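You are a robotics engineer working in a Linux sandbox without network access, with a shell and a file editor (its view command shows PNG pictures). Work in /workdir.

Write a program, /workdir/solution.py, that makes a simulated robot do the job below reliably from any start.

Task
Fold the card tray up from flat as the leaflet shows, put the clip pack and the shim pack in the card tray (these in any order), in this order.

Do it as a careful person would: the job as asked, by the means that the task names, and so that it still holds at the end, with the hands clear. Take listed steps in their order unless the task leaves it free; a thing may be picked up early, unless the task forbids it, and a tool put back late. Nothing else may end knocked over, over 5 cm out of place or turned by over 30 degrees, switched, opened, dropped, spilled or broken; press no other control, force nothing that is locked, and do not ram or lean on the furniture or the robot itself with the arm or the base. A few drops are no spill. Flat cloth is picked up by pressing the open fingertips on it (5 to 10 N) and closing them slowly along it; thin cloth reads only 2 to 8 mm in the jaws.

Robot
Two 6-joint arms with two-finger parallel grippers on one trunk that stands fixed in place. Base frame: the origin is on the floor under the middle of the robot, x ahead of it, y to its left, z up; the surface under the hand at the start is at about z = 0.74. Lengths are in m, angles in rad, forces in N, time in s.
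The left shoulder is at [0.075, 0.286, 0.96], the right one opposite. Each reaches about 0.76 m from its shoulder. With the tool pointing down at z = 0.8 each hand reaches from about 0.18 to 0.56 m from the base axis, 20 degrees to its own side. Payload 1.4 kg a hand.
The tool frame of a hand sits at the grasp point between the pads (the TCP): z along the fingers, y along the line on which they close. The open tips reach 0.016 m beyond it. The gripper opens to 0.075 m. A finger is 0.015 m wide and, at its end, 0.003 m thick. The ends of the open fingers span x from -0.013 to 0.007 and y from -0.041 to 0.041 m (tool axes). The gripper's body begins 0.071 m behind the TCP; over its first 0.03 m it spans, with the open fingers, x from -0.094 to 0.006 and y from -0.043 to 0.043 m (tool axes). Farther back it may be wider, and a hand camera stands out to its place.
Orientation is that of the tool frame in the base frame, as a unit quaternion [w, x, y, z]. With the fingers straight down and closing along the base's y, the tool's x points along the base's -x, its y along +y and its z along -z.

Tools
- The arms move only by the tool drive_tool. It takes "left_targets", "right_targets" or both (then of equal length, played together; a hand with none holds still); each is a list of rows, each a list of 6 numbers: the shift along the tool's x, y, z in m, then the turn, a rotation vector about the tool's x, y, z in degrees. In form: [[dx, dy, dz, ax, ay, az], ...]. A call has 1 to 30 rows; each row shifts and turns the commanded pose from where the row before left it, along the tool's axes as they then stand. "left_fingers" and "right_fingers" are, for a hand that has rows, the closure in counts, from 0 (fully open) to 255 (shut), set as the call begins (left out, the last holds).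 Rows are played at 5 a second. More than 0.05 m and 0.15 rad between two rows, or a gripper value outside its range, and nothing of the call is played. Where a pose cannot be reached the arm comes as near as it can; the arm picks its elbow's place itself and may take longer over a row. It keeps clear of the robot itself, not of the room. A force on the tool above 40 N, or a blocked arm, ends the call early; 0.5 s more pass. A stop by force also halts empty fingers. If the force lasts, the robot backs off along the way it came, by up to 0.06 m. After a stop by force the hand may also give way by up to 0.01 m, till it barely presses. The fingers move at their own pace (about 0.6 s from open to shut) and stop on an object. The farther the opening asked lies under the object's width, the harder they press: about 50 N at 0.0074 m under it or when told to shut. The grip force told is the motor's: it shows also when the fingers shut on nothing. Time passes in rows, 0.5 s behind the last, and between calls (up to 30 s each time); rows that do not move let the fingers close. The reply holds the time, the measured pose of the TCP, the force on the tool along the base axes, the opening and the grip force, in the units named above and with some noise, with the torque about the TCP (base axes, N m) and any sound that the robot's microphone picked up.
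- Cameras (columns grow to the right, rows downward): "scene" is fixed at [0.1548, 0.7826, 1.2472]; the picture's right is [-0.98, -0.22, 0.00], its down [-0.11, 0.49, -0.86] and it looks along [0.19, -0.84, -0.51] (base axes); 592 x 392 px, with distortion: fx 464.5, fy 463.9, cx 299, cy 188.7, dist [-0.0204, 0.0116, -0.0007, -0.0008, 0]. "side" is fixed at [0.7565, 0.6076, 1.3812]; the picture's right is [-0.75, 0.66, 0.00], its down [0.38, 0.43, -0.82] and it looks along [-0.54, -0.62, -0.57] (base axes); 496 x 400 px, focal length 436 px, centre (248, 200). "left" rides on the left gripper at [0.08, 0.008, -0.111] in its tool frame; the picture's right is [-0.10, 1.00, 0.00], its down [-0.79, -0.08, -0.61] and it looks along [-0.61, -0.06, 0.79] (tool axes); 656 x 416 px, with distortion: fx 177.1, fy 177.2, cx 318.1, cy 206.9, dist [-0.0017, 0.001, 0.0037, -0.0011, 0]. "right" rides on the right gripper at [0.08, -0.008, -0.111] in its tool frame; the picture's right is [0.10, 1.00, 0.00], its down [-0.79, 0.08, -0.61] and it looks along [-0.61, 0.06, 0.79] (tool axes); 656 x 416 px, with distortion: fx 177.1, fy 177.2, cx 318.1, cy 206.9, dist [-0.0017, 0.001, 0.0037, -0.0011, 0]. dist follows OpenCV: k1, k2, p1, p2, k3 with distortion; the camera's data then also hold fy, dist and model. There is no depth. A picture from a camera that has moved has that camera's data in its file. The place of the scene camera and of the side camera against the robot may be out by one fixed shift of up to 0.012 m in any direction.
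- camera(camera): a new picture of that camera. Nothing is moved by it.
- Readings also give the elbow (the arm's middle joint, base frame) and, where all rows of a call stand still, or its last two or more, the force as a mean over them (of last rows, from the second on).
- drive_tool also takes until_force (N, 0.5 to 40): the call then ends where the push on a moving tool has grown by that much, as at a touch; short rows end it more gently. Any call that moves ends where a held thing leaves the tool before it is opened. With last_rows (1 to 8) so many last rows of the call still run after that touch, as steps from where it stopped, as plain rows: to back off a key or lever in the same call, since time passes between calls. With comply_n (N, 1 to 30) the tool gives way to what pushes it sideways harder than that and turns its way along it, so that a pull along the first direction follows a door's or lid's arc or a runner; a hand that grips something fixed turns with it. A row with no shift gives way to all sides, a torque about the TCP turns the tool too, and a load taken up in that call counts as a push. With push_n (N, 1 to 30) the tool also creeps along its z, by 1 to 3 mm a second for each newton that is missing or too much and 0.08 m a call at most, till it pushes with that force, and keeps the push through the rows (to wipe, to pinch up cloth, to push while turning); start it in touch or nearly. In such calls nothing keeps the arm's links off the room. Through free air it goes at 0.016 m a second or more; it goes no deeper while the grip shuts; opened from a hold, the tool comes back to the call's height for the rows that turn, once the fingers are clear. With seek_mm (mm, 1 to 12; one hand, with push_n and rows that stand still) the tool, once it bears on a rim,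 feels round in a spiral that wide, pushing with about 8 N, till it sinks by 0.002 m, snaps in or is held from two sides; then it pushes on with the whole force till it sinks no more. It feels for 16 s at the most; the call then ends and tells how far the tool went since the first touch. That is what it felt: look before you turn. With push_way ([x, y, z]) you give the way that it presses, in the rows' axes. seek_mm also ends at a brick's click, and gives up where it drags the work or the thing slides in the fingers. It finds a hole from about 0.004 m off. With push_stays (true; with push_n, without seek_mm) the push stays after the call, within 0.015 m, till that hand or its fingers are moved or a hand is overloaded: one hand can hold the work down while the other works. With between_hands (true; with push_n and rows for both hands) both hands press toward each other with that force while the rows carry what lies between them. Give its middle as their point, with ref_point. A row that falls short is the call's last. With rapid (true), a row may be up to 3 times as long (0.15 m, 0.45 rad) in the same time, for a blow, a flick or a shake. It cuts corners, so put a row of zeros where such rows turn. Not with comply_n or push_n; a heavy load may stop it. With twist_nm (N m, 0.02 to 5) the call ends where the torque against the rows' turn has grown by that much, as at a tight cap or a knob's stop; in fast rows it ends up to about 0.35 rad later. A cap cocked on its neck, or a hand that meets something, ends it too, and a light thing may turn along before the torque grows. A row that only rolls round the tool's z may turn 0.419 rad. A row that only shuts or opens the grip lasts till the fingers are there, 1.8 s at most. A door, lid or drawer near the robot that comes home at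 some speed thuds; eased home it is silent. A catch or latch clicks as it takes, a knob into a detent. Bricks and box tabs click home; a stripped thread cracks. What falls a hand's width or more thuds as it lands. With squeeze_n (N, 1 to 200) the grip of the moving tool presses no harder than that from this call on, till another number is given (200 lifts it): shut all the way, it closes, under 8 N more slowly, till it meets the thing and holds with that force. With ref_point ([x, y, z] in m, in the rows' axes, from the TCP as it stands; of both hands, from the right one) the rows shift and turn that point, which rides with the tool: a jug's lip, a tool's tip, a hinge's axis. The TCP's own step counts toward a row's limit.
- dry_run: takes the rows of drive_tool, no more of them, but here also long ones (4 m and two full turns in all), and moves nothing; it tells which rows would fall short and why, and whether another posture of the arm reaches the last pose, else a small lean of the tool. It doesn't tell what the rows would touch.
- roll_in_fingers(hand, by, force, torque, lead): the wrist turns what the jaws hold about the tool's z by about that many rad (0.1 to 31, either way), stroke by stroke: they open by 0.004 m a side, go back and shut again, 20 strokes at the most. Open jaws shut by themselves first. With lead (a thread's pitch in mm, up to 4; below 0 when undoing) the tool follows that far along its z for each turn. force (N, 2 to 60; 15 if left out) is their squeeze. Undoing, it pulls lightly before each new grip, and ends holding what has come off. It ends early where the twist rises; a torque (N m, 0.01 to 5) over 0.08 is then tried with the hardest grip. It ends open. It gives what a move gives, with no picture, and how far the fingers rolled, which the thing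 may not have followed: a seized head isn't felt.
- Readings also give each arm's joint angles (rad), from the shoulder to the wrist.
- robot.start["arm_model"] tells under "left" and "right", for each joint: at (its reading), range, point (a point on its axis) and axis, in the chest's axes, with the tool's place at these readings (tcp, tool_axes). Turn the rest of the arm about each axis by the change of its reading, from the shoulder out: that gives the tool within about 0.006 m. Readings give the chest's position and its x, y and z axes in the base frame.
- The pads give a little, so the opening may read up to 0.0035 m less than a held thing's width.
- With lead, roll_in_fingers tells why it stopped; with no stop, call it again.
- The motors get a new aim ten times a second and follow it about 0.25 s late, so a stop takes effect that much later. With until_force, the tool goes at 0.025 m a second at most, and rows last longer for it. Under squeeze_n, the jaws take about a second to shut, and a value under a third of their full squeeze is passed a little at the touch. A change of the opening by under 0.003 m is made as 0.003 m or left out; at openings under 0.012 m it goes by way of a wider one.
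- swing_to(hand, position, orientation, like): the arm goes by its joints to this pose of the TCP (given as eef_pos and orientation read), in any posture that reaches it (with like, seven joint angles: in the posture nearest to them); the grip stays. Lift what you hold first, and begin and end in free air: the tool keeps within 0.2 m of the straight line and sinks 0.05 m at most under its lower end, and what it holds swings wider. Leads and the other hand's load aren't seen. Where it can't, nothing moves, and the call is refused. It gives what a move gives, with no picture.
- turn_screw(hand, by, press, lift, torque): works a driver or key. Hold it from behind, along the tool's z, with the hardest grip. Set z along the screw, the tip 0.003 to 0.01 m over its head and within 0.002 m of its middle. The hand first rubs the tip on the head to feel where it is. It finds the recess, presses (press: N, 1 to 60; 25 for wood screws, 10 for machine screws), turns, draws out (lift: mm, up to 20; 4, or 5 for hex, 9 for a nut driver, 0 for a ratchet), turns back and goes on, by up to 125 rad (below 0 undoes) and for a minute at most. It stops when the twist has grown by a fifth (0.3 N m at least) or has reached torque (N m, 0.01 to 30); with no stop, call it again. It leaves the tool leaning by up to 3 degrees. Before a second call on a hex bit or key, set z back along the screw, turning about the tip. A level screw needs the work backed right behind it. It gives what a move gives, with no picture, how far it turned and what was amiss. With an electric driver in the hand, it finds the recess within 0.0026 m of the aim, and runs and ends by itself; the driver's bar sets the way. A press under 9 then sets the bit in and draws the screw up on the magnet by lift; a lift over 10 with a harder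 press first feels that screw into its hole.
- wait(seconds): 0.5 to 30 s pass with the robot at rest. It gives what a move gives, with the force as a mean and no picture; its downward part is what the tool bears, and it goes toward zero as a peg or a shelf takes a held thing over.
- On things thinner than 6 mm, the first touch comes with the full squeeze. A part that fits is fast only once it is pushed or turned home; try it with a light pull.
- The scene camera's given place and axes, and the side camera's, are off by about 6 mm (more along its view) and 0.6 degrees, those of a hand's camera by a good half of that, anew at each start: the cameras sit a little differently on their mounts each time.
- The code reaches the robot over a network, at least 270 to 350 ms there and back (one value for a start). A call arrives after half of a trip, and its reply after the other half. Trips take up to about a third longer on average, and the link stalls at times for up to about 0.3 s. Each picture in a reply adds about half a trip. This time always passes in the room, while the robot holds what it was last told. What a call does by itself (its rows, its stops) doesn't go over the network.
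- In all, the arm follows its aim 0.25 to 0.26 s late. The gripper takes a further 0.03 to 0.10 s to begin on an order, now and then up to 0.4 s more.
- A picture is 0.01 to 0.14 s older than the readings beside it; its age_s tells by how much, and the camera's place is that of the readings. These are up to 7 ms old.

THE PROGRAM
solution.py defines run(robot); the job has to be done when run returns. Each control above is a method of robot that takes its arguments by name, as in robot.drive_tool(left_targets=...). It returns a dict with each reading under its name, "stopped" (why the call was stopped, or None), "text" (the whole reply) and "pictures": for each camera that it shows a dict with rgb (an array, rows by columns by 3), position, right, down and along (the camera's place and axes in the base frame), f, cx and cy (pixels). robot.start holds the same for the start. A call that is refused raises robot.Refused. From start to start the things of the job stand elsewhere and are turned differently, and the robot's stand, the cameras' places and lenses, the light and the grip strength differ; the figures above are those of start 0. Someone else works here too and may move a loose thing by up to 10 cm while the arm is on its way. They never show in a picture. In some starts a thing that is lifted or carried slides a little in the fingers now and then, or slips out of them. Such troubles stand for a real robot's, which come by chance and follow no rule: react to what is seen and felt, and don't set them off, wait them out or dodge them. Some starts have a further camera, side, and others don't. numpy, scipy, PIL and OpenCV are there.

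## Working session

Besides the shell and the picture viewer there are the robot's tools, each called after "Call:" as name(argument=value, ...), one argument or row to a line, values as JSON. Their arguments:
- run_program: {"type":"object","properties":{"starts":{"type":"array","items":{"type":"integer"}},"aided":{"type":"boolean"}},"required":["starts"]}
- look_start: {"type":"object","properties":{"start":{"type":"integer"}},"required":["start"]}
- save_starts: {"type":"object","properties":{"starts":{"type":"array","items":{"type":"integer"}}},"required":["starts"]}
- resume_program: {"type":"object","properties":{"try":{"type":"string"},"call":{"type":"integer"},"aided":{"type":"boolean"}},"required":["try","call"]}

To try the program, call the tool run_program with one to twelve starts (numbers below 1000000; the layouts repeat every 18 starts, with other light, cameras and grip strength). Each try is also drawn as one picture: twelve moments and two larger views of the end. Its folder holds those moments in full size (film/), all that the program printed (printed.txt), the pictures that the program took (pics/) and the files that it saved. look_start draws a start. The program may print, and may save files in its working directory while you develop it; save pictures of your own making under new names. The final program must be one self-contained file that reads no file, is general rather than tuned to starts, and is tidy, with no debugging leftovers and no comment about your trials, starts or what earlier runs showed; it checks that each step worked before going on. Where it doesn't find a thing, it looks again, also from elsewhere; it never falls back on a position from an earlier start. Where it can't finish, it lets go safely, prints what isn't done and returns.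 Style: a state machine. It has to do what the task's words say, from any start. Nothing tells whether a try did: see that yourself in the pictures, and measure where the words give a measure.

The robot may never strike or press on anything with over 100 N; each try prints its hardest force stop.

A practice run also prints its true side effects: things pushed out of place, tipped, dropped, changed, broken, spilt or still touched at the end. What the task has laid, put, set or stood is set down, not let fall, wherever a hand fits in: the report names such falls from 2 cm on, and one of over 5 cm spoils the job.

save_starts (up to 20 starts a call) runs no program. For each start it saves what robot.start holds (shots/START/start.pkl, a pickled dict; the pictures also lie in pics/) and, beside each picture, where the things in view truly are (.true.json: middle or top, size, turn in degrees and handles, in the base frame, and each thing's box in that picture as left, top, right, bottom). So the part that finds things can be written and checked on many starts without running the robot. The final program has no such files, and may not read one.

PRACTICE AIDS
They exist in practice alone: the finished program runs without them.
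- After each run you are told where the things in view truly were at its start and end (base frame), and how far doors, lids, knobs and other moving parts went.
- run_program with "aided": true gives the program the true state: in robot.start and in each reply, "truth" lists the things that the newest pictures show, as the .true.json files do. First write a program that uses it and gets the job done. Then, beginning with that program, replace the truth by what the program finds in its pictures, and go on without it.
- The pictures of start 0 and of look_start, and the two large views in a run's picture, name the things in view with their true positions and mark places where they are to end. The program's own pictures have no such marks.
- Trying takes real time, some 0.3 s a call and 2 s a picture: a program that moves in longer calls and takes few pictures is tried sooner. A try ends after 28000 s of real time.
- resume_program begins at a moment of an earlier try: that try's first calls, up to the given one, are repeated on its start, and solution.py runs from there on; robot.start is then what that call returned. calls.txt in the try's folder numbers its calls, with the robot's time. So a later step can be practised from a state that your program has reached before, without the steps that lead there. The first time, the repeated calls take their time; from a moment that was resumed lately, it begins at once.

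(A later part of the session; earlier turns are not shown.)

```bash
cd /workdir && cat p/f_porter.py p/e_packs.py p/z_dev.py
```

```text
# ---------------------------------------------------------------- moving the packs

GRIP_FORCE = 14
CARRY = 92
PADS = (0, 0, 0.008)


class Porter:
    """Plans and makes the moves of a pack. Its poses are in the robot's base frame."""

    def __init__(self, rig, eyes, packs):
        self.rig, self.eyes, self.packs = rig, eyes, packs
        self.bench = None
        self.carried = None

    def move(self, hand, T, *pace, **options):
        self.rig.move({hand: T}, *pace, frame=BASE, **options)

    def obstacles(self, pack):
        """The raised panels and the other pack, as boxes of (frame's inverse, low corner, high corner)."""
        boxes = [(inv(self.rig.tray), corners.min(0) - 0.004, corners.max(0) + 0.004)
                 for corners in panels(self.eyes.angles).values() if corners[:, 2].max() > 0.008]
        for other in self.packs:
            if other is not pack and other.pose is not None:
                boxes.append((inv(other.pose), *(UNIT_BOX[[0, -1]] * (other.size + 4) / 1000)))
        return boxes

    def clear(self, pack, points):
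        return not any(inside(apply(T, points), low, high).any() for T, low, high in self.obstacles(pack))

    def possible(self, hand, pack, T, gap):
        """Whether the hand can come down onto the pose T."""
        points = np.vstack([apply(raised(T, height), hand_points(gap)) for height in (0, 30)])
        return (points[:, 2].min() > TABLE - 0.012 and self.clear(pack, points)
                and self.rig.arms[hand].fits(raised(T, CARRY), T))

    def grips(self, pack, at):
        """Ways to take the pack if it lay at this pose, as (hand, the pack's pose, the tool's pose in it)."""
        for hand in sorted(HANDS, key=lambda hand: -SIGN[hand] * at[1, 3]):
            for lean, turn in itertools.product((20, 30, 40), (0, 180)):
                grip = tool((0, 0, pack.size[2] - 11), 0, 0, -lean, PADS)
                if self.possible(hand, pack, at @ pose(Rz(turn)) @ grip, OPEN):
                    yield hand, at @ pose(Rz(turn)), grip

    def tray_spots(self, hand, pack):
        """Places in the tray for the pack: on the floor if there is room, else on the other pack."""
        s, other = SIGN[hand], max(other.size[2] for other in self.packs if other is not pack)
        places = itertools.product((-6, 4, -16), (42 * s, -42 * s, 54 * s, -54 * s, 62 * s, -62 * s))
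        for x, y, z in [(x, y, 0) for x, y in places] + [(-6, 0, other)]:
            yield self.rig.tray @ pose(p=np.array([x, y, z]) / 1000)

    def bench_spots(self, hand, pack, wanted):
        """Free places on the bench that pass the test `wanted`, those beside the hand first."""
        s, (x, _, z) = SIGN[hand], pack.pose[:3, 3]
        places = itertools.product(np.arange(min(x, 0.42), 0.6, 0.02), s * np.arange(0.1, 0.56, 0.02))
        for x, y in sorted(places, key=lambda p: np.hypot(p[0] - 0.42, p[1] - s * 0.4)):
            for turn in (0, 30, -30):
                spot = flat_pose(x, y, np.degrees(np.arctan2(y - s * 0.3, x - 0.06)) + turn, z)
                if wanted(spot) and self.bench.leads(pack.pose[:3, 3], spot[:3, 3]):
                    yield spot

    def plan(self, pack, spots):
        """A grip, and one of spots(hand) where the pack can be set down with it; None if there is none."""
        for hand, at, grip in self.grips(pack, pack.pose):
            for spot in itertools.islice(spots(hand), 40):
                if (self.clear(pack, pack.outline(spot, 7))
                        and self.possible(hand, pack, spot @ grip, pack.size[1] + 12)):
                    pack.pose = at
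                    return hand, grip, spot
        return None

    def approach(self, hand, pack, grip, gap):
        """Come down towards a pose in the pack's frame, seeing again and again where the pack is."""
        for height in (CARRY, 45):
            before = pack.pose
            self.move(hand, raised(before @ grip, height), 35, 0.13, gap=gap, free=True)
            if not pack.find([self.rig.view(hand)]):
                pack.pose = None
                raise Trouble('the %s is not where it was' % pack.name)
            say('see %s m%.0f %s' % (pack.name, pack.misfit, pk(pack)), hand)
            moved = to_six(inv(before) @ pack.pose)
            if np.linalg.norm(moved[:2]) > (0.06 if height == CARRY else 0.02) or abs(moved[5]) > 0.4:
                return False
            if not self.rig.arms[hand].fits(pack.pose @ grip):
                return False
        self.move(hand, raised(pack.pose @ grip, 32), 15, free=True)
        return True

    def check_hold(self, hand, pack):
        if abs(self.rig.arms[hand].gap - pack.size[1]) > 7:
            self.carried = None
            raise Trouble('the %s is not in the jaws' % pack.name)

    def take(self, hand, pack, grip):
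        """Pick the pack up; False if it turns out to lie elsewhere."""
        if not self.approach(hand, pack, grip, OPEN):
            self.move(hand, raised(self.rig.arms[hand].goal, 50), 20)
            return False
        T = pack.pose @ grip
        self.move(hand, raised(T, 8), 8, free=True)
        self.move(hand, T, 4)
        self.move(hand, T, gap=0, squeeze_n=GRIP_FORCE, still=6)
        say('grip ' + pk(pack), hand)
        self.check_hold(hand, pack)
        self.carried = hand, pack, T
        self.move(hand, raised(T, 15), 5, still=3)
        self.check_hold(hand, pack)
        return True

    def carry(self, hand, pack, T):
        """Bring the pack over the tray's rim to above the tool's pose T."""
        up = self.rig.arms[hand].goal.copy()
        up[2, 3] = T[2, 3] + CARRY / 1000
        self.move(hand, up, 18)
        self.check_hold(hand, pack)
        self.move(hand, raised(T, CARRY), 22, 0.1, free=True)
        say('carried ' + pk(pack), hand)
        self.check_hold(hand, pack)

    def set_down(self, hand, pack, T):
        """Lower the pack till it bears on something, and let go."""
        arm = self.rig.arms[hand]
        self.move(hand, raised(T, CARRY), free=True)
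        self.move(hand, raised(T, 16), 12, still=1)
        self.move(hand, raised(T, -3), 3, push=(0, 0, -5), still=2)
        say('down ' + pk(pack), hand)
        landed = raised(T, 1000 * (arm.now()[2, 3] - T[2, 3]))
        if landed[2, 3] < T[2, 3] - 0.012:
            self.check_hold(hand, pack)
            raise Trouble('nothing bears the %s' % pack.name)
        self.move(hand, raised(landed, -1), 1, push=(0, 0, 0))
        self.move(hand, raised(landed, -1), gap=pack.size[1] + 13, still=4)
        self.carried = None
        say('open ' + pk(pack), hand)
        self.move(hand, raised(landed, 30), 6)
        self.move(hand, raised(landed, CARRY), 20)

    def put_back(self):
        """Return a pack that is still in the jaws to where it was taken from."""
        if self.carried:
            hand, pack, T = self.carried
            self.carried = None
            self.rig.arms[hand].relax()
            with contextlib.suppress(Trouble):
                self.carry(hand, pack, T)
                self.set_down(hand, pack, T)

    def plan_slide(self, pack):
        """A hand, its pose on top of the pack, and a shift that brings the pack to where it can be taken."""
        start, tray = pack.pose[:3, 3], self.rig.tray[:3, 3]
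        ways = [length * np.array([cosd(a), sind(a), 0]) for length in (0.08, 0.13, 0.18) for a in range(0, 360, 20)]
        ways = [way for way in ways if (start + way)[0] >= min(start[0], tray[0])
                and self.bench.leads(start, start + way)
                and all(self.clear(pack, pack.outline(pose(p=share * way) @ pack.pose, 5)) for share in (0.5, 1))]
        ways.sort(key=lambda way: np.linalg.norm(way) + 0.5 * np.linalg.norm(start + way - tray))
        helpful = (way for way in ways
                   if all(any(self.grips(pack, pose(p=share * way) @ pack.pose)) for share in (0.7, 1)))
        hand = 'left' if start[1] > 0 else 'right'
        outwards = pose(Rz(np.degrees(np.arctan2(start[1] - SIGN[hand] * 0.3, start[0] - 0.06))), start)
        for way in itertools.chain(helpful, sorted(ways, key=lambda way: np.linalg.norm(start + way - tray))[:5]):
            for lean, turn in itertools.product((20, 35, 0, 50, -15), (0, 40, -40, 80, -80)):
                T = outwards @ tool((0, 0, pack.size[2]), turn, 0, -lean)
                if all(self.possible(hand, pack, pose(p=share * way) @ T, 0) for share in (0, 0.5, 1)):
                    return hand, inv(pack.pose) @ T, way
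        raise Trouble('the %s is out of reach' % pack.name)

    def slide(self, pack):
        """Draw a pack that no hand can take nearer, with the closed fingers pressed on its top."""
        hand, touch, way = self.plan_slide(pack)
        say('slide %s' % L1(1000 * way), hand)
        if self.approach(hand, pack, touch, 0):
            T = pack.pose @ touch
            self.move(hand, raised(T, 10), 10, free=True)
            self.move(hand, raised(T, -2), 3, push=(0, 0, -5), still=1)
            T = pose(p=way) @ T
            self.move(hand, raised(T, -2), 8, push=2 * way / np.linalg.norm(way) - (0, 0, 5), still=2)
            self.move(hand, raised(T, 10), 3, push=(0, 0, 0))
            self.move(hand, raised(T, CARRY), 20, free=True)
            pack.pose = pose(p=way) @ pack.pose
            pack.find([self.rig.view(hand)])
            say('slid ' + pk(pack), hand)
        else:
            self.move(hand, raised(self.rig.arms[hand].goal, 50), 20)


# ---------------------------------------------------------------- keeping track of the packs

COMPASS = np.array([(cosd(a), sind(a)) for a in range(0, 360, 12)]).T
UNIT_BOX = np.array(list(itertools.product((-0.5, 0.5), (-0.5, 0.5), (0, 1))))


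class Pack:
    """A small carton. Its frame lies under its middle, with X along it; the jaws take it across."""

    def __init__(self, name, size, warmth):
        self.name, self.warmth = name, warmth
        self.shapes = [np.array(size), np.array(size)[[0, 2, 1]]]
        self.size, self.pose = self.shapes[0], None

    def outline(self, at, margin=0):
        """Points round the pack, halfway up, if it lay at this pose."""
        corners = np.array([(1, 1, 1), (1, -1, 1), (-1, -1, 1), (-1, 1, 1)]) * (self.size / 2 + (margin, margin, 0))
        return apply(at, np.vstack(np.linspace(corners, np.roll(corners, 1, 0), 12)) / 1000)

    def blobs(self, view):
        """Outlines of the largest patches that have this pack's colour."""
        warm, greenish = blur(view.warm, 0.7), blur(view.greenish, 0.7)
        sure = (greenish > 0.25) & (warm > self.warmth[0]) & (warm < self.warmth[1])
        sure = cv2.morphologyEx(sure.astype(np.uint8), cv2.MORPH_OPEN, np.ones((3, 3))) > 0
        light = np.exp(blur(view.light, 0.7))
        tint = greenish * light
        tinted = (tint > 0.45 * cv2.dilate(tint, disc(5))) & (tint > 0.085 * np.maximum(light, view.white))
        count, labels = cv2.connectedComponents(cv2.dilate((tinted | sure).astype(np.uint8), disc(3)))
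        votes = np.bincount(labels[sure], minlength=count)
        found = [np.argwhere((labels == label) & tinted)[:, ::-1] for label in np.argsort(-votes)[:3] if votes[label] > 25]
        return [cv2.convexHull(np.ascontiguousarray(pixels, np.int32))[:, 0] for pixels in found if len(pixels) > 40]

    def fit(self, view, outline):
        """The box that best has this outline, as (misfit, pose, size); covered parts may stick out of it."""
        centre = view.on_plane(outline.mean(0), TABLE + 0.012)
        if centre is None or not (-0.1 < centre[0] < 0.9 and abs(centre[1]) < 0.85):
            return np.inf, None, None
        reach = outline @ COMPASS
        beyond = (outline[reach.argmax(0)] + 3 * COMPASS.T).astype(np.float32)[None]
        bare = cv2.remap(((view.clear > 0) & (view.card < 0.5)).astype(np.float32), beyond, None, cv2.INTER_NEAREST)[0]
        scale = 0.5 + 0.012 * np.sqrt(cv2.contourArea(outline))
        eye = inv(view.pose)

        def misfit(p, size):
            box = apply(eye @ flat_pose(p[0], p[1], p[2], p[3]), UNIT_BOX * size / 1000)
            over = ((view.project(box) @ COMPASS).max(0) - reach.max(0) - 0.3) / scale
            return np.r_[np.where(over > 0, 0.1 + 0.9 * bare, 1) * over, np.full(4, (p[3] - TABLE) / 0.004)]

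        fits = [(least_squares(misfit, [*centre[:2], yaw, TABLE], x_scale=[0.01, 0.01, 10, 0.01], args=(size,),
                               loss='soft_l1', max_nfev=20), size)
                for size in self.shapes for yaw in (0, 60, 120)]
        found, size = min(fits, key=lambda fit: fit[0].cost + fit[1][2] / 4)
        doubt = 15 * (1 - bare.mean()) + 20 * np.linalg.norm(centre - view.pose[:3, 3])
        return found.cost + doubt, flat_pose(*found.x), size

    def find(self, views):
        """Take the pack's pose from the picture that shows it best; False if none does."""
        fits = [self.fit(view, outline) for view in views for outline in self.blobs(view)]
        self.misfit, found, size = min(fits, key=lambda fit: fit[0], default=(np.inf, None, None))
        if self.misfit > 50:
            return False
        if self.pose is not None and abs(wrap(yaw_of(found) - yaw_of(self.pose), 360)) > 90:
            found = found @ pose(Rz(180))
        self.pose, self.size = found, size
        return True


def the_packs():
    return [Pack('clip pack', (85, 52, 26), (-0.5, 0.35)), Pack('shim pack', (75, 55, 22), (0.55, 9))]


class Bench:
    """A map of the free bench top: how far each place lies from an edge that most pictures show."""
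    FRAME, HALF, STEP = flat_pose(0.35, 0, 0, TABLE), (400, 750), 5

    def __init__(self, views):
        points = grid(*self.HALF, self.STEP)
        rough, known = 0, 0
        for view in views:
            lying = cv2.dilate(np.maximum(view.coloured(), blur(view.card, 1) > 0.4), disc(13))
            clear = cv2.erode(np.maximum(view.clear, lying), disc(15))
            edges = (np.hypot(*np.gradient(blur(view.light, 2))) > 0.012) * (lying == 0) * clear
            edges, clear = view.sample(inv(view.pose) @ self.FRAME, points, edges, clear)
            distance = np.linalg.norm(apply(self.FRAME, points) - view.pose[:3, 3], axis=-1)
            weight = (clear > 0.99) * np.clip((0.7 - distance) / 0.3, 0, 1)
            rough, known = rough + weight * cv2.dilate(edges, disc(5)), known + weight
        _, labels, stats, _ = cv2.connectedComponentsWithStats((rough > 0.45 * known - 0.1).astype(np.uint8))
        free = (labels == 0) | (stats[labels, cv2.CC_STAT_AREA] < 250)
        self.room = self.STEP * cv2.distanceTransform(free.astype(np.uint8), cv2.DIST_L2, 3)

    def room_at(self, points):
        cells = np.round((1000 * apply(inv(self.FRAME), points)[..., :2] + self.HALF) / self.STEP).astype(int)
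        return self.room[tuple(np.clip(cells[..., ::-1], 0, np.array(self.room.shape) - 1).T)]

    def leads(self, start, end):
        """Whether the bench goes on from the place start to the place end, and has room for a pack there."""
        way = np.linspace(start, end, 60)
        return self.room_at(end) > 45 and self.room_at(way[np.linalg.norm(way - start, axis=1) > 0.06]).all()



# ================================================================ development harness
import pickle, copy, time
np.set_printoptions(precision=4, suppress=True, linewidth=200)
class Dev:
    n=0;log=[];states={};truth=None;last={};J=None;V=1;r=None
    @staticmethod
    def things(): return {t['name']:t for t in Dev.truth or []}
    @staticmethod
    def angles():
        sh={'right':'R','left':'L','front':'f','back':'b','ear':'E','outer':'O','inner':'I','wall':'','top':'T'}
        return ' '.join(sorted(''.join(sh[w] for w in n.split()[2:])+'=%.0f'%t['now'] for n,t in Dev.things().items() if 'now' in t and abs(t['now'])>1.4))
    @staticmethod
    def off():
        t=Dev.things().get('card tray');T=Dev.J.rig.tray
        return '' if not t else 'tray(%.0f %.0f %.0f)%s off(%.0f %.0f %.0f)'%(*np.array(t['centre'][:2])*1000,wrap(t['yaw']+90),' TILT%d'%t['tilt'] if t['tilt'] else '',*(T[:2,3]-t['centre'][:2])*1000,wrap(yaw_of(T)-t['yaw']-90))
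L1=lambda v:'('+' '.join('%.0f'%x for x in v)+')'
class Proxy:
    def __init__(s,robot): s.robot=robot;s.start=robot.start;s.Refused=robot.Refused;Dev.truth=robot.start.get('truth');Dev.r=robot.start
    def __getattr__(s,k):
        def f(**a):
            r=getattr(s.robot,k)(**a);Dev.n+=1;Dev.truth=r.get('truth') or Dev.truth
            if Dev.J is not None and Dev.J.work is not None: Dev.A.update(true_angles(Dev.truth,Dev.J.rig.tray))
            if k!='camera':
                Dev.r=r;Dev.log.append(dict(kind=k,n=Dev.n,a={i:v for i,v in a.items() if 'targets' not in i},r={i:v for i,v in r.items() if i!='pictures'}))
                if r['stopped'] and (Dev.V>1 or 'held thing' not in r['stopped']): print('STOP',Dev.n,r['stopped'][:110])
                for l in r['text'].split('\n'):
                    if not l.startswith(('t:','left_','right_','chest','stops so')) and 'joints allow' not in l and l.strip() and not (r['stopped'] and r['stopped'] in l): print('  !',Dev.n,l[:200])
            else: Dev.log.append(dict(kind='cam',n=Dev.n,name=a['camera'],c=r['pictures'][a['camera']],truth=r.get('truth')))
            return r
        return f
def say(tag,*hs,v=1):
    if Dev.V<v: return
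    g=Dev.J.rig;R=g.tray[:3,:3].T
    print(tag,Dev.n,*['%s p%s e%s F%s w%.1f'%(h[0],L1(1000*apply(g.here(h),TIP)),L1(1000*(apply(g.here(h),TIP)-apply(g.aimed(h),TIP))),L1(R@np.array(Dev.r[h+'_ft_force'])),g.arms[h].gap) for h in hs],'|',Dev.angles(),Dev.off())
def flat_(o):
    if isinstance(o,dict) and type(o) is dict: return {k:flat_(v) for k,v in o.items()}
    if isinstance(o,(list,tuple)): return type(o)(flat_(v) for v in o)
    if isinstance(o,(Pack,Bench,Arm,Kinematics)): return {'__c':type(o).__name__,'d':flat_(o.__dict__)}
    return copy.deepcopy(o)
def unflat_(o):
    if type(o) is dict and '__c' in o:
        C=globals()[o['__c']];x=C.__new__(C);x.__dict__.update(unflat_(o['d']));return x
    if type(o) is dict: return {k:unflat_(v) for k,v in o.items()}
    if isinstance(o,(list,tuple)): return type(o)(unflat_(v) for v in o)
    return o
def mark(name):
    J=Dev.J;d=lambda o,*ex:flat_({k:v for k,v in o.__dict__.items() if k not in ex})
    if name.startswith('decide'): return
    Dev.states[name]=dict(n=Dev.n,job=d(J,'rig','eyes','hands','porter'),rig=d(J.rig,'robot'),eyes=d(J.eyes,'rig'),bench=flat_(J.porter.bench))
    if Dev.V>0: print('MARK',name,J.state[1:])
def restore(robot,st):
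    J=Job.__new__(Job);J.__dict__.update(unflat_(st['job']));J.rig=Rig.__new__(Rig);J.rig.__dict__.update(unflat_(st['rig']));J.rig.robot=robot
    J.eyes=Eyes.__new__(Eyes);J.eyes.__dict__.update(unflat_(st['eyes']));J.eyes.rig=J.rig;Dev.n=st['n']
    J.hands=Hands(J.rig,J.eyes);J.porter=Porter(J.rig,J.eyes,list(J.packs.values()));J.porter.bench=unflat_(st['bench'])
    return J
_look=Eyes.look
def _l(s,hand,view=None):
    b=s.rig.here(hand);T0=s.rig.tray;view=view or s.rig.view(hand);cam=view.pose;a0=dict(s.angles);s.area=1;v=_look(s,hand,view);e=[e for e in Dev.log if e['kind']=='cam' and e['c'] is view.lens][-1]
    e.update(before=inv(cam)@T0,after=inv(s.rig.camera_pose(hand))@s.rig.tray,seen=view.tray if v else None,tray=s.rig.tray,angles0=a0,angles=dict(s.angles),gap=s.rig.arms[hand].gap,loaded=s.loaded)
    if Dev.V>0: print('look',hand[0],e['n'],'ok' if v else 'FAILED','q%.2f a%.2f s%.0f'%(s.quality,s.area,getattr(s.rig,'surprise',0)),'tip',L1(1000*(apply(s.rig.here(hand),TIP)-apply(b,TIP))),Dev.off())
    return v
Eyes.look=_l
def fmt(A): return 'W %.0f %.0f E %.0f %.0f %.0f %.0f L %.0f %.0f %.0f R %.0f %.0f %.0f'%tuple(A.get(k,np.nan)+.01 for k in FOLDS)
def report(J,views):
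    Dev.A.update(true_angles(Dev.truth,J.rig.tray));Dev.log.append(dict(kind='inspect',n=Dev.n,views=[e['n'] for e in Dev.log if e['kind']=='cam' and any(e['c'] is v.lens for v in views)],A=dict(Dev.A),M=dict(J.eyes.angles)))
    print('M',Dev.n,fmt(J.eyes.angles),*(['<- T',fmt(Dev.A)] if Dev.truth else []),Dev.off())
def pk(p):
    t=Dev.things().get(p.name);s='' if p.pose is None else L1([*p.pose[:3,3]*1000,yaw_of(p.pose)])
    return s+('' if not t else ' T'+L1([*np.array(t['centre'][:2])*1000,t['foot_top_z'][0]*1000,wrap(t['yaw']-90),t['tilt']]))
Dev.A={}
def true_angles(truth,tray):
    A={};T={t['name']:t for t in truth or []}
    for n,t in T.items():
        if 'now' not in t: continue
        x,y,_=apply(inv(tray),t['pivot']);side=1 if x>0 else -1;end=1 if y>0 else -1
        A[('ear',side,end) if 'ear' in n else ('outer',end) if 'outer' in n else ('inner',end) if 'inner' in n else ('top',end) if 'top' in n else ('wall',side)]=t['now']
    return A
def print(*a,_p=print,**k):
    with open('trace.txt','a') as f: _p(*a,file=f)
    if Dev.loud or str(a[0]).startswith(('*','TROUBLE','STOP')): _p(*a,**k)
Dev.loud=True
def run(robot):
    Dev.loud=False
    Dev.J=None;Dev.log=[];Dev.states={};Dev.n=0;Dev.A={};robot=Proxy(robot);t0=time.process_time();Dev.J=J=restore(robot,STATE) if STATE else Job(robot)
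    try: job(J)
    except Trouble as e: print('TROUBLE',e)
    finally:
        mark('end');print('cpu %.0f'%(time.process_time()-t0));pickle.dump(Dev.states,open('states.pkl','wb'));pickle.dump(dict(log=Dev.log,blank=J.eyes.blank),open('log.pkl','wb'))
```

```bash
cd /workdir && cat p/c_vis.py p/e_eyes.py
```

```text
# ---------------------------------------------------------------- pictures

CARD_WARMTH = 0.37


def blur(image, sigma):
    return cv2.GaussianBlur(image, (0, 0), sigma)


def disc(size):
    return cv2.getStructuringElement(cv2.MORPH_ELLIPSE, (size, size))


def grid(half_x, half_y, step):
    """Points (m) of a level plane as a picture, rows along Y; the arguments are in mm."""
    x, y = np.meshgrid(np.arange(-half_x, half_x + step / 2, step), np.arange(-half_y, half_y + step / 2, step))
    return np.stack([x, y, 0 * x], -1) / 1000


class View:
    """A picture, its lens, and its colours measured against the grey of the room."""

    def __init__(self, picture):
        self.lens = picture
        self.pose = from_axes([picture[key] for key in ('right', 'down', 'along')], picture['position'])
        red, green, blue = np.log(picture['rgb'].astype(np.float32) + 3).transpose(2, 0, 1)
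        self.light = (red + green + blue) / 3
        warm, greenish = red - blue, green - (red + blue) / 2
        soft_warm, soft_light = blur(warm, 1.5), blur(self.light, 1.5)
        bright = (soft_light > np.percentile(soft_light, 90) - 0.9) & (picture['rgb'].max(2) < 250)
        grey = np.percentile(soft_warm[bright], 30)
        for _ in range(3):
            neutral = bright & (np.abs(soft_warm - grey) < 0.15)
            grey = np.median(soft_warm[neutral])
        glare = np.clip((blur(picture['rgb'].max(2).astype(np.float32), 1) - 243) / 10, 0, 1)
        self.warm = (warm - grey * (1 - glare)) * (1 + 0.4 * glare)
        self.greenish = greenish - np.median(greenish[neutral])
        self.card = np.where(blur(self.greenish, 1) < 0.2, self.warm / CARD_WARMTH, 0).astype(np.float32)
        self.white = np.exp(np.median(soft_light[neutral]))
        dark = (soft_warm - grey < CARD_WARMTH / 2) & (np.exp(soft_light) < 0.6 * self.white)
        dark = cv2.morphologyEx(dark.astype(np.uint8), cv2.MORPH_OPEN, disc(7))
        self.clear = 1 - cv2.dilate(dark, disc(9)).astype(np.float32)

    def coloured(self):
        """A mask over everything green or yellow, with the labels on it."""
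        mask = cv2.morphologyEx((blur(self.greenish, 1) > 0.18).astype(np.uint8), cv2.MORPH_OPEN, np.ones((2, 2)))
        for outline in cv2.findContours(mask, cv2.RETR_EXTERNAL, cv2.CHAIN_APPROX_SIMPLE)[0]:
            cv2.fillConvexPoly(mask, cv2.convexHull(outline), 1)
        return mask

    def project(self, points):
        """Pixels of points that are given in the camera's frame."""
        lens = self.lens
        depth = np.maximum(points[..., 2], 1e-3)
        x, y = points[..., 0] / depth, points[..., 1] / depth
        k1, k2, p1, p2, k3 = lens.get('dist', np.zeros(5))
        r = np.minimum(x * x + y * y, 6)
        scale = 1 + r * (k1 + r * (k2 + r * k3))
        xs, ys = np.clip(x, -3, 3), np.clip(y, -3, 3)
        return np.stack([lens['f'] * (x * scale + 2 * p1 * xs * ys + p2 * (r + 2 * xs * xs)) + lens['cx'],
                         lens.get('fy', lens['f']) * (y * scale + p1 * (r + 2 * ys * ys) + 2 * p2 * xs * ys)
                         + lens['cy']], -1)

    def on_plane(self, pixel, height):
        """Roughly where a pixel's ray meets a level plane, or None if it does not."""
        lens = self.lens
        ray = self.pose[:3, :3] @ np.r_[(pixel - (lens['cx'], lens['cy'])) / lens['f'], 1]
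        return self.pose[:3, 3] + ray * (height - self.pose[2, 3]) / ray[2] if ray[2] < -0.1 else None

    def sample(self, T, points, *maps):
        """The maps' values at a grid of points, which T takes into the camera's frame."""
        at = self.project(apply(T, points)).astype(np.float32)
        return [cv2.remap(m, at[..., 0], at[..., 1], cv2.INTER_LINEAR) for m in maps]


def match(evidence, template, yaws, step):
    """Slide and turn a template over the evidence; both are centred pictures with step mm a pixel.

    Gives the best score and the template's pose against the evidence's centre.
    """
    size = int(np.hypot(*template.shape)) | 1
    padded = cv2.copyMakeBorder(evidence, *[size // 2] * 4, cv2.BORDER_CONSTANT)
    centre = (np.array(template.shape[::-1]) - 1) / 2
    best = (-np.inf, None)
    for yaw in yaws:
        turn = cv2.getRotationMatrix2D(tuple(centre), -float(yaw), 1)
        turn[:, 2] += size // 2 - centre
        _, score, _, at = cv2.minMaxLoc(
            cv2.matchTemplate(padded, cv2.warpAffine(template, turn, (size, size)), cv2.TM_CCORR))
        if score > best[0]:
            x, y = (at - (np.array(evidence.shape[::-1]) - 1) / 2) * step / 1000
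            best = (score, flat_pose(x, y, yaw, 0))
    return best


def shrink(image, step):
    """Every step-th pixel of a centred picture, smoothed, with the centre kept."""
    rows, columns = (np.array(image.shape) // 2) % step
    return np.ascontiguousarray(blur(image, step / 2)[rows::step, columns::step])


def find_blank(sights, blank, span, yaws):
    """Search (view, frame) pairs for the blank's outline; gives the share matched and its pose in the frame."""
    step = 5
    points = grid(*span, step)
    votes, weight = 0, 0
    for view, T in sights:
        card, clear = view.sample(T, points, np.clip(blur(view.card, 1), 0, 1), view.clear)
        votes, weight = votes + clear * (2 * card - 1), weight + clear
    inside = shrink(cv2.copyMakeBorder(blank, *[20] * 4, cv2.BORDER_CONSTANT), step)
    template = 2 * inside - cv2.dilate(inside, disc(15))
    score, found = match(votes / np.maximum(weight, 1), template, yaws, step)
    return score / np.abs(template).sum(), found


def align(view, T, template, sigmas, mask=1.0, prior=(0.02, 0.1)):
    """Refine the pose T (in the camera's frame) of a flat template, 1 px/mm, from coarse to fine.

    Gives the pose, the correlation reached and the information matrix of the pose.
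    """
    points = grid(*np.array(template.shape[::-1]) // 2, 1)
    card = np.clip(view.card, -0.3, 1.3)
    for sigma in sigmas:
        seen, clear = view.sample(T, points, card, view.clear)
        clear = ((clear > 0.99) * mask).astype(np.float32)
        cover = blur(clear, sigma)
        seen, wanted = (blur(image * clear, sigma) / (cover + 1e-4) for image in (seen, template))
        used = np.zeros(clear.shape, bool)
        stride = max(1, int(sigma / 1.5))
        used[::stride, ::stride] = True
        used &= (cover > 0.8) & (clear > 0)
        if used.sum() < 100:
            return T, 0.0, None
        gy, gx = (g[used] for g in np.gradient((seen + wanted) / 2, 0.001))
        x, y, _ = points[used].T
        eye = inv(T)[:3, 3]
        gz = (gx * (x - eye[0]) + gy * (y - eye[1])) / eye[2]
        J = np.stack([gx, gy, gz, gz * y, -gz * x, gy * x - gx * y, -wanted[used], -np.ones(len(x)), -x, -y], 1)
        error = (wanted - seen)[used]
        trust = 10 / (1 + ((points[used] - eye) ** 2).sum(1) / 0.15 ** 2)
        weight = trust
        for _ in range(3):
            information = (J.T * weight) @ J + np.diag([prior[0] ** -2] * 3 + [prior[1] ** -2] * 3 + [10, 10, 1, 1])
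            change = np.linalg.solve(information, (J.T * weight) @ error)
            weight = trust / (1 + ((error - J @ change) / 0.15) ** 2)
        T = T @ from_six(change)
    return T, np.nan_to_num(np.corrcoef(seen[used], wanted[used])[0, 1]), information[:6, :6]


def find_fingertip(view, guess, along):
    """The pixel of a dark finger's end near guess, or None; along is the finger's way in the picture."""
    fine = 4
    across = np.array([-along[1], along[0]])
    a, b = np.meshgrid(np.arange(-20 * fine, 20 * fine + 1) / fine, np.arange(-18 * fine, 26 * fine + 1) / fine)
    at = (guess + a[..., None] * across - b[..., None] * along).astype(np.float32)
    patch = cv2.remap(np.exp(view.light), at[..., 0], at[..., 1], cv2.INTER_CUBIC)
    finger, ground = np.percentile(patch[-6 * fine:], 8), np.median(patch[:20 * fine])
    count, labels = cv2.connectedComponents((patch < (finger + ground) / 2).astype(np.uint8))
    roots = np.bincount(labels[-1], minlength=count) * (np.arange(count) > 0)
    if ground < 1.5 * finger or not roots.any():
        return None
    shape = labels == roots.argmax()
    top = np.argmax(shape.sum(1) >= 1.5 * fine)
    end = shape[top + 2 * fine:top + 5 * fine]
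    if top < 2 or not end.size or not 3 * fine < end.sum(1).mean() < 10 * fine:
        return None
    return guess + a[0][np.nonzero(end)[1]].mean() * across - b[top, 0] * along


# ---------------------------------------------------------------- keeping track of the tray

BASE_GRID = grid(62, 104, 1)
BASE_PATCH = np.s_[260 - 104:260 + 105, 150 - 62:150 + 63]


def ink(card, size):
    """Thin marks on the card, and where there is card around them."""
    ground = cv2.morphologyEx(card, cv2.MORPH_CLOSE, disc(size))
    return ground - card, cv2.erode(cv2.morphologyEx(card, cv2.MORPH_CLOSE, disc(size + 2)), disc(3)) > 0.6


class Likeness:
    """How badly a model of the tray explains a picture, which should show its panels as evenly lit card."""

    def __init__(self, view, step=2):
        self.view, self.step = view, step
        every = np.s_[::step, ::step]
        self.used = ((view.clear > 0) & (view.coloured() == 0))[every]
        self.doubt = (1 - 2 * np.clip(1.6 * blur(view.card, 0.35 * step) - 0.3, 0, 1))[every][self.used]
        self.light = blur(view.light, 0.35 * step)[every][self.used]

    def misfit(self, parts, T):
        """parts are the slabs of the tray, T is its pose in the camera's frame."""
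        eye = inv(T)[:3, 3]
        parts = sorted(parts, key=lambda part: (part[:, 2].max() > 0.005, -np.linalg.norm(part.mean(0) - eye)))
        pixels = (self.view.project(apply(T, np.vstack(parts))) * 16 / self.step).astype(np.int32)
        labels = np.zeros(self.used.shape, np.uint8)
        for label, corners in enumerate(np.split(pixels, np.cumsum([len(part) for part in parts])[:-1]), 1):
            cv2.fillConvexPoly(labels, cv2.convexHull(corners), label, shift=4)
        labels = labels[self.used]
        covered = np.flatnonzero(labels)
        labels, light = labels[covered], self.light[covered]
        shade = np.bincount(labels, light) / np.maximum(np.bincount(labels), 1)
        self.agreement = -self.doubt[covered].sum() / max(len(covered), 50)
        return self.doubt[covered].sum() + 0.7 * np.minimum(4 * (light - shade[labels]) ** 2, 1).sum()


class Eyes:
    """Keeps track of the tray: its pose, its folds and the print on its base."""

    def __init__(self, rig):
        self.rig = rig
        self.blank = draw_blank()
        self.print_sum, self.print_weight = 1e-3 * self.blank[BASE_PATCH], 1e-3
        self.angles = dict(FLAT)
        self.loaded = False

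    def flat(self):
        return max(self.angles.values()) < 4

    def find(self, views):
        """Search the whole bench for the flat blank."""
        bench = flat_pose(0.42, 0, 0)
        share, found = find_blank([(view, inv(view.pose) @ bench) for view in views], self.blank,
                                  (420, 650), np.arange(-90, 90, 4))
        if share > 0.3:
            self.rig.tray = bench @ found
            self.rig.loosen()
        return share > 0.3

    def look(self, hand, view=None):
        """Measure the tray's pose in a picture of this hand's camera; False if it is not seen there."""
        view = view or self.rig.view(hand)
        self.rig.arms[hand].sight_fingers(view)
        expected = inv(view.pose) @ self.rig.tray
        for wide in (False, True):
            T, information = (self.by_outline if self.flat() else self.by_print)(view, expected, wide)
            for _ in range(0 if T is None else 2):
                if self.rig.fuse(hand, T, information):
                    view.pose, view.tray = self.rig.camera_pose(hand), T
                    if self.flat():
                        self.learn_print(view)
                    return True
                self.rig.loosen(0.1)
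        return False

    def by_outline(self, view, T, wide):
        if wide:
            T = T @ find_blank([(view, T)], self.blank, (300, 400), np.arange(-32, 33, 4))[1]
        T, self.quality, information = align(view, T, self.blank, [12, 12, 8, 8, 5, 5, 3, 2, 1.5, 1])
        return (T, information) if self.quality > 0.8 else (None, None)

    def learn_print(self, view):
        seen, clear = view.sample(view.tray, BASE_GRID, np.clip(view.card, -0.3, 1.3), view.clear)
        eye = inv(view.tray)[:3, 3]
        sharpness = (0.15 * eye[2] / ((BASE_GRID - eye) ** 2).sum(-1)) ** 3
        weight = (sharpness * (clear > 0.99) * ink(seen, 11)[1]).astype(np.float32)
        if (weight > 0).mean() > 0.3:
            self.print_sum = self.print_sum + weight * seen / np.median(seen[weight > 0])
            self.print_weight = self.print_weight + weight
            self.blank[BASE_PATCH] = self.print_sum / self.print_weight

    def by_shape(self, view, T):
        """Slide and turn the model of the folded tray to where it suits the picture; None if nowhere."""
        parts, coarse, fine = slabs(self.angles), Likeness(view, 4), Likeness(view)

        def misfit(p, likeness):
            return likeness.misfit(parts, T @ flat_pose(p[0] / 1000, p[1] / 1000, p[2], 0))

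        tries = sorted(itertools.product(range(-120, 121, 30), range(-120, 121, 30), range(-45, 46, 15)),
                       key=lambda p: misfit(p, coarse))
        best = min((minimize(misfit, p, args=(fine,), method='Nelder-Mead',
                             options=dict(initial_simplex=p + np.eye(4, 3) * (12, 12, 6), xatol=0.5, fatol=3))
                    for p in tries[:3] + [(0, 0, 0)]), key=lambda found: found.fun)
        misfit(best.x, fine)
        self.quality = fine.agreement
        return T @ flat_pose(*best.x / (1000, 1000, 1), 0) if fine.agreement > 0.6 else None

    def by_print(self, view, T, wide):
        if wide:
            T = self.by_shape(view, T)
            if T is None:
                return None, None
        rough, step = T, 2
        seen, clear = view.sample(T, grid(62 + 40, 104 + 40, step), np.clip(blur(view.card, 0.7), -0.3, 1.6), view.clear)
        marks, on_card = ink(seen, 7)
        marks = np.minimum(marks, 0.6) * on_card * (clear > 0.99)
        wanted = ink(shrink(self.blank[BASE_PATCH], step), 7)[0]
        T = T @ match(marks - blur(marks, 4), wanted - blur(wanted, 4), np.arange(-16, 17, 2), step)[1]
        seen, clear = view.sample(T, BASE_GRID, view.card, view.clear * (1 - view.coloured()))
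        mask = self.open_floor(T) * ink(seen, 11)[1] * (clear > 0.99)
        T, self.quality, information = align(view, T, self.blank[BASE_PATCH], [2, 2, 1.5, 1, 1], mask, (0.01, 0.04))
        self.area = mask.mean()
        if self.quality > 0.7 and mask.mean() > 0.12:
            return T, information
        if wide and self.loaded:
            return rough, np.diag(np.array([0.006, 0.006, 0.05, 0.2, 0.2, 0.04]) ** -2)
        return None, None

    def open_floor(self, T):
        """The part of the base that no raised panel hides from the camera."""
        eye = inv(T)[:3, 3]
        mask = np.ones(BASE_GRID.shape[:2], np.uint8)
        for name, corners in panels(self.angles).items():
            if name != 'base' and corners[:, 2].max() < eye[2] - 0.01:
                shadow = eye + (corners - eye) * eye[2] / (eye[2] - corners[:, 2:])
                cv2.fillPoly(mask, [np.round((shadow - BASE_GRID[0, 0])[:, :2] * 1000).astype(np.int32)], 0)
        return cv2.erode(mask, disc(7))

    def measure(self, views):
        """Fit the folds' angles to pictures in which the tray's pose is known."""
        likenesses, belief = [Likeness(view) for view in views], dict(self.angles)

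        def misfit(angles):
            parts = slabs(angles)
            return (sum(likeness.misfit(parts, likeness.view.tray) for likeness in likenesses)
                    + 0.05 * sum(abs(angles[key] - belief[key]) for key in FOLDS))

        def choose(keys, options):
            trials = [{**self.angles, **dict(zip(keys, option))} for option in options]
            self.angles.update(min([self.angles] + trials, key=misfit))

        for side in (NEAR, FAR):
            choose([('wall', side), ('ear', side, 1), ('ear', side, -1)],
                   [(wall, 0, 0) for wall in range(0, 97, 6)]
                   + list(itertools.product(range(66, 97, 8), (0, 40, 78), (0, 40, 78))))
        for end in (1, -1):
            choose([(part, end) for part in FLAP], FLAP_SHAPES)
        for step in (8, 4, 2, 1):
            for key in FOLDS:
                choose([key], [(max(0, self.angles[key] + change),) for change in (-step, step)])
```

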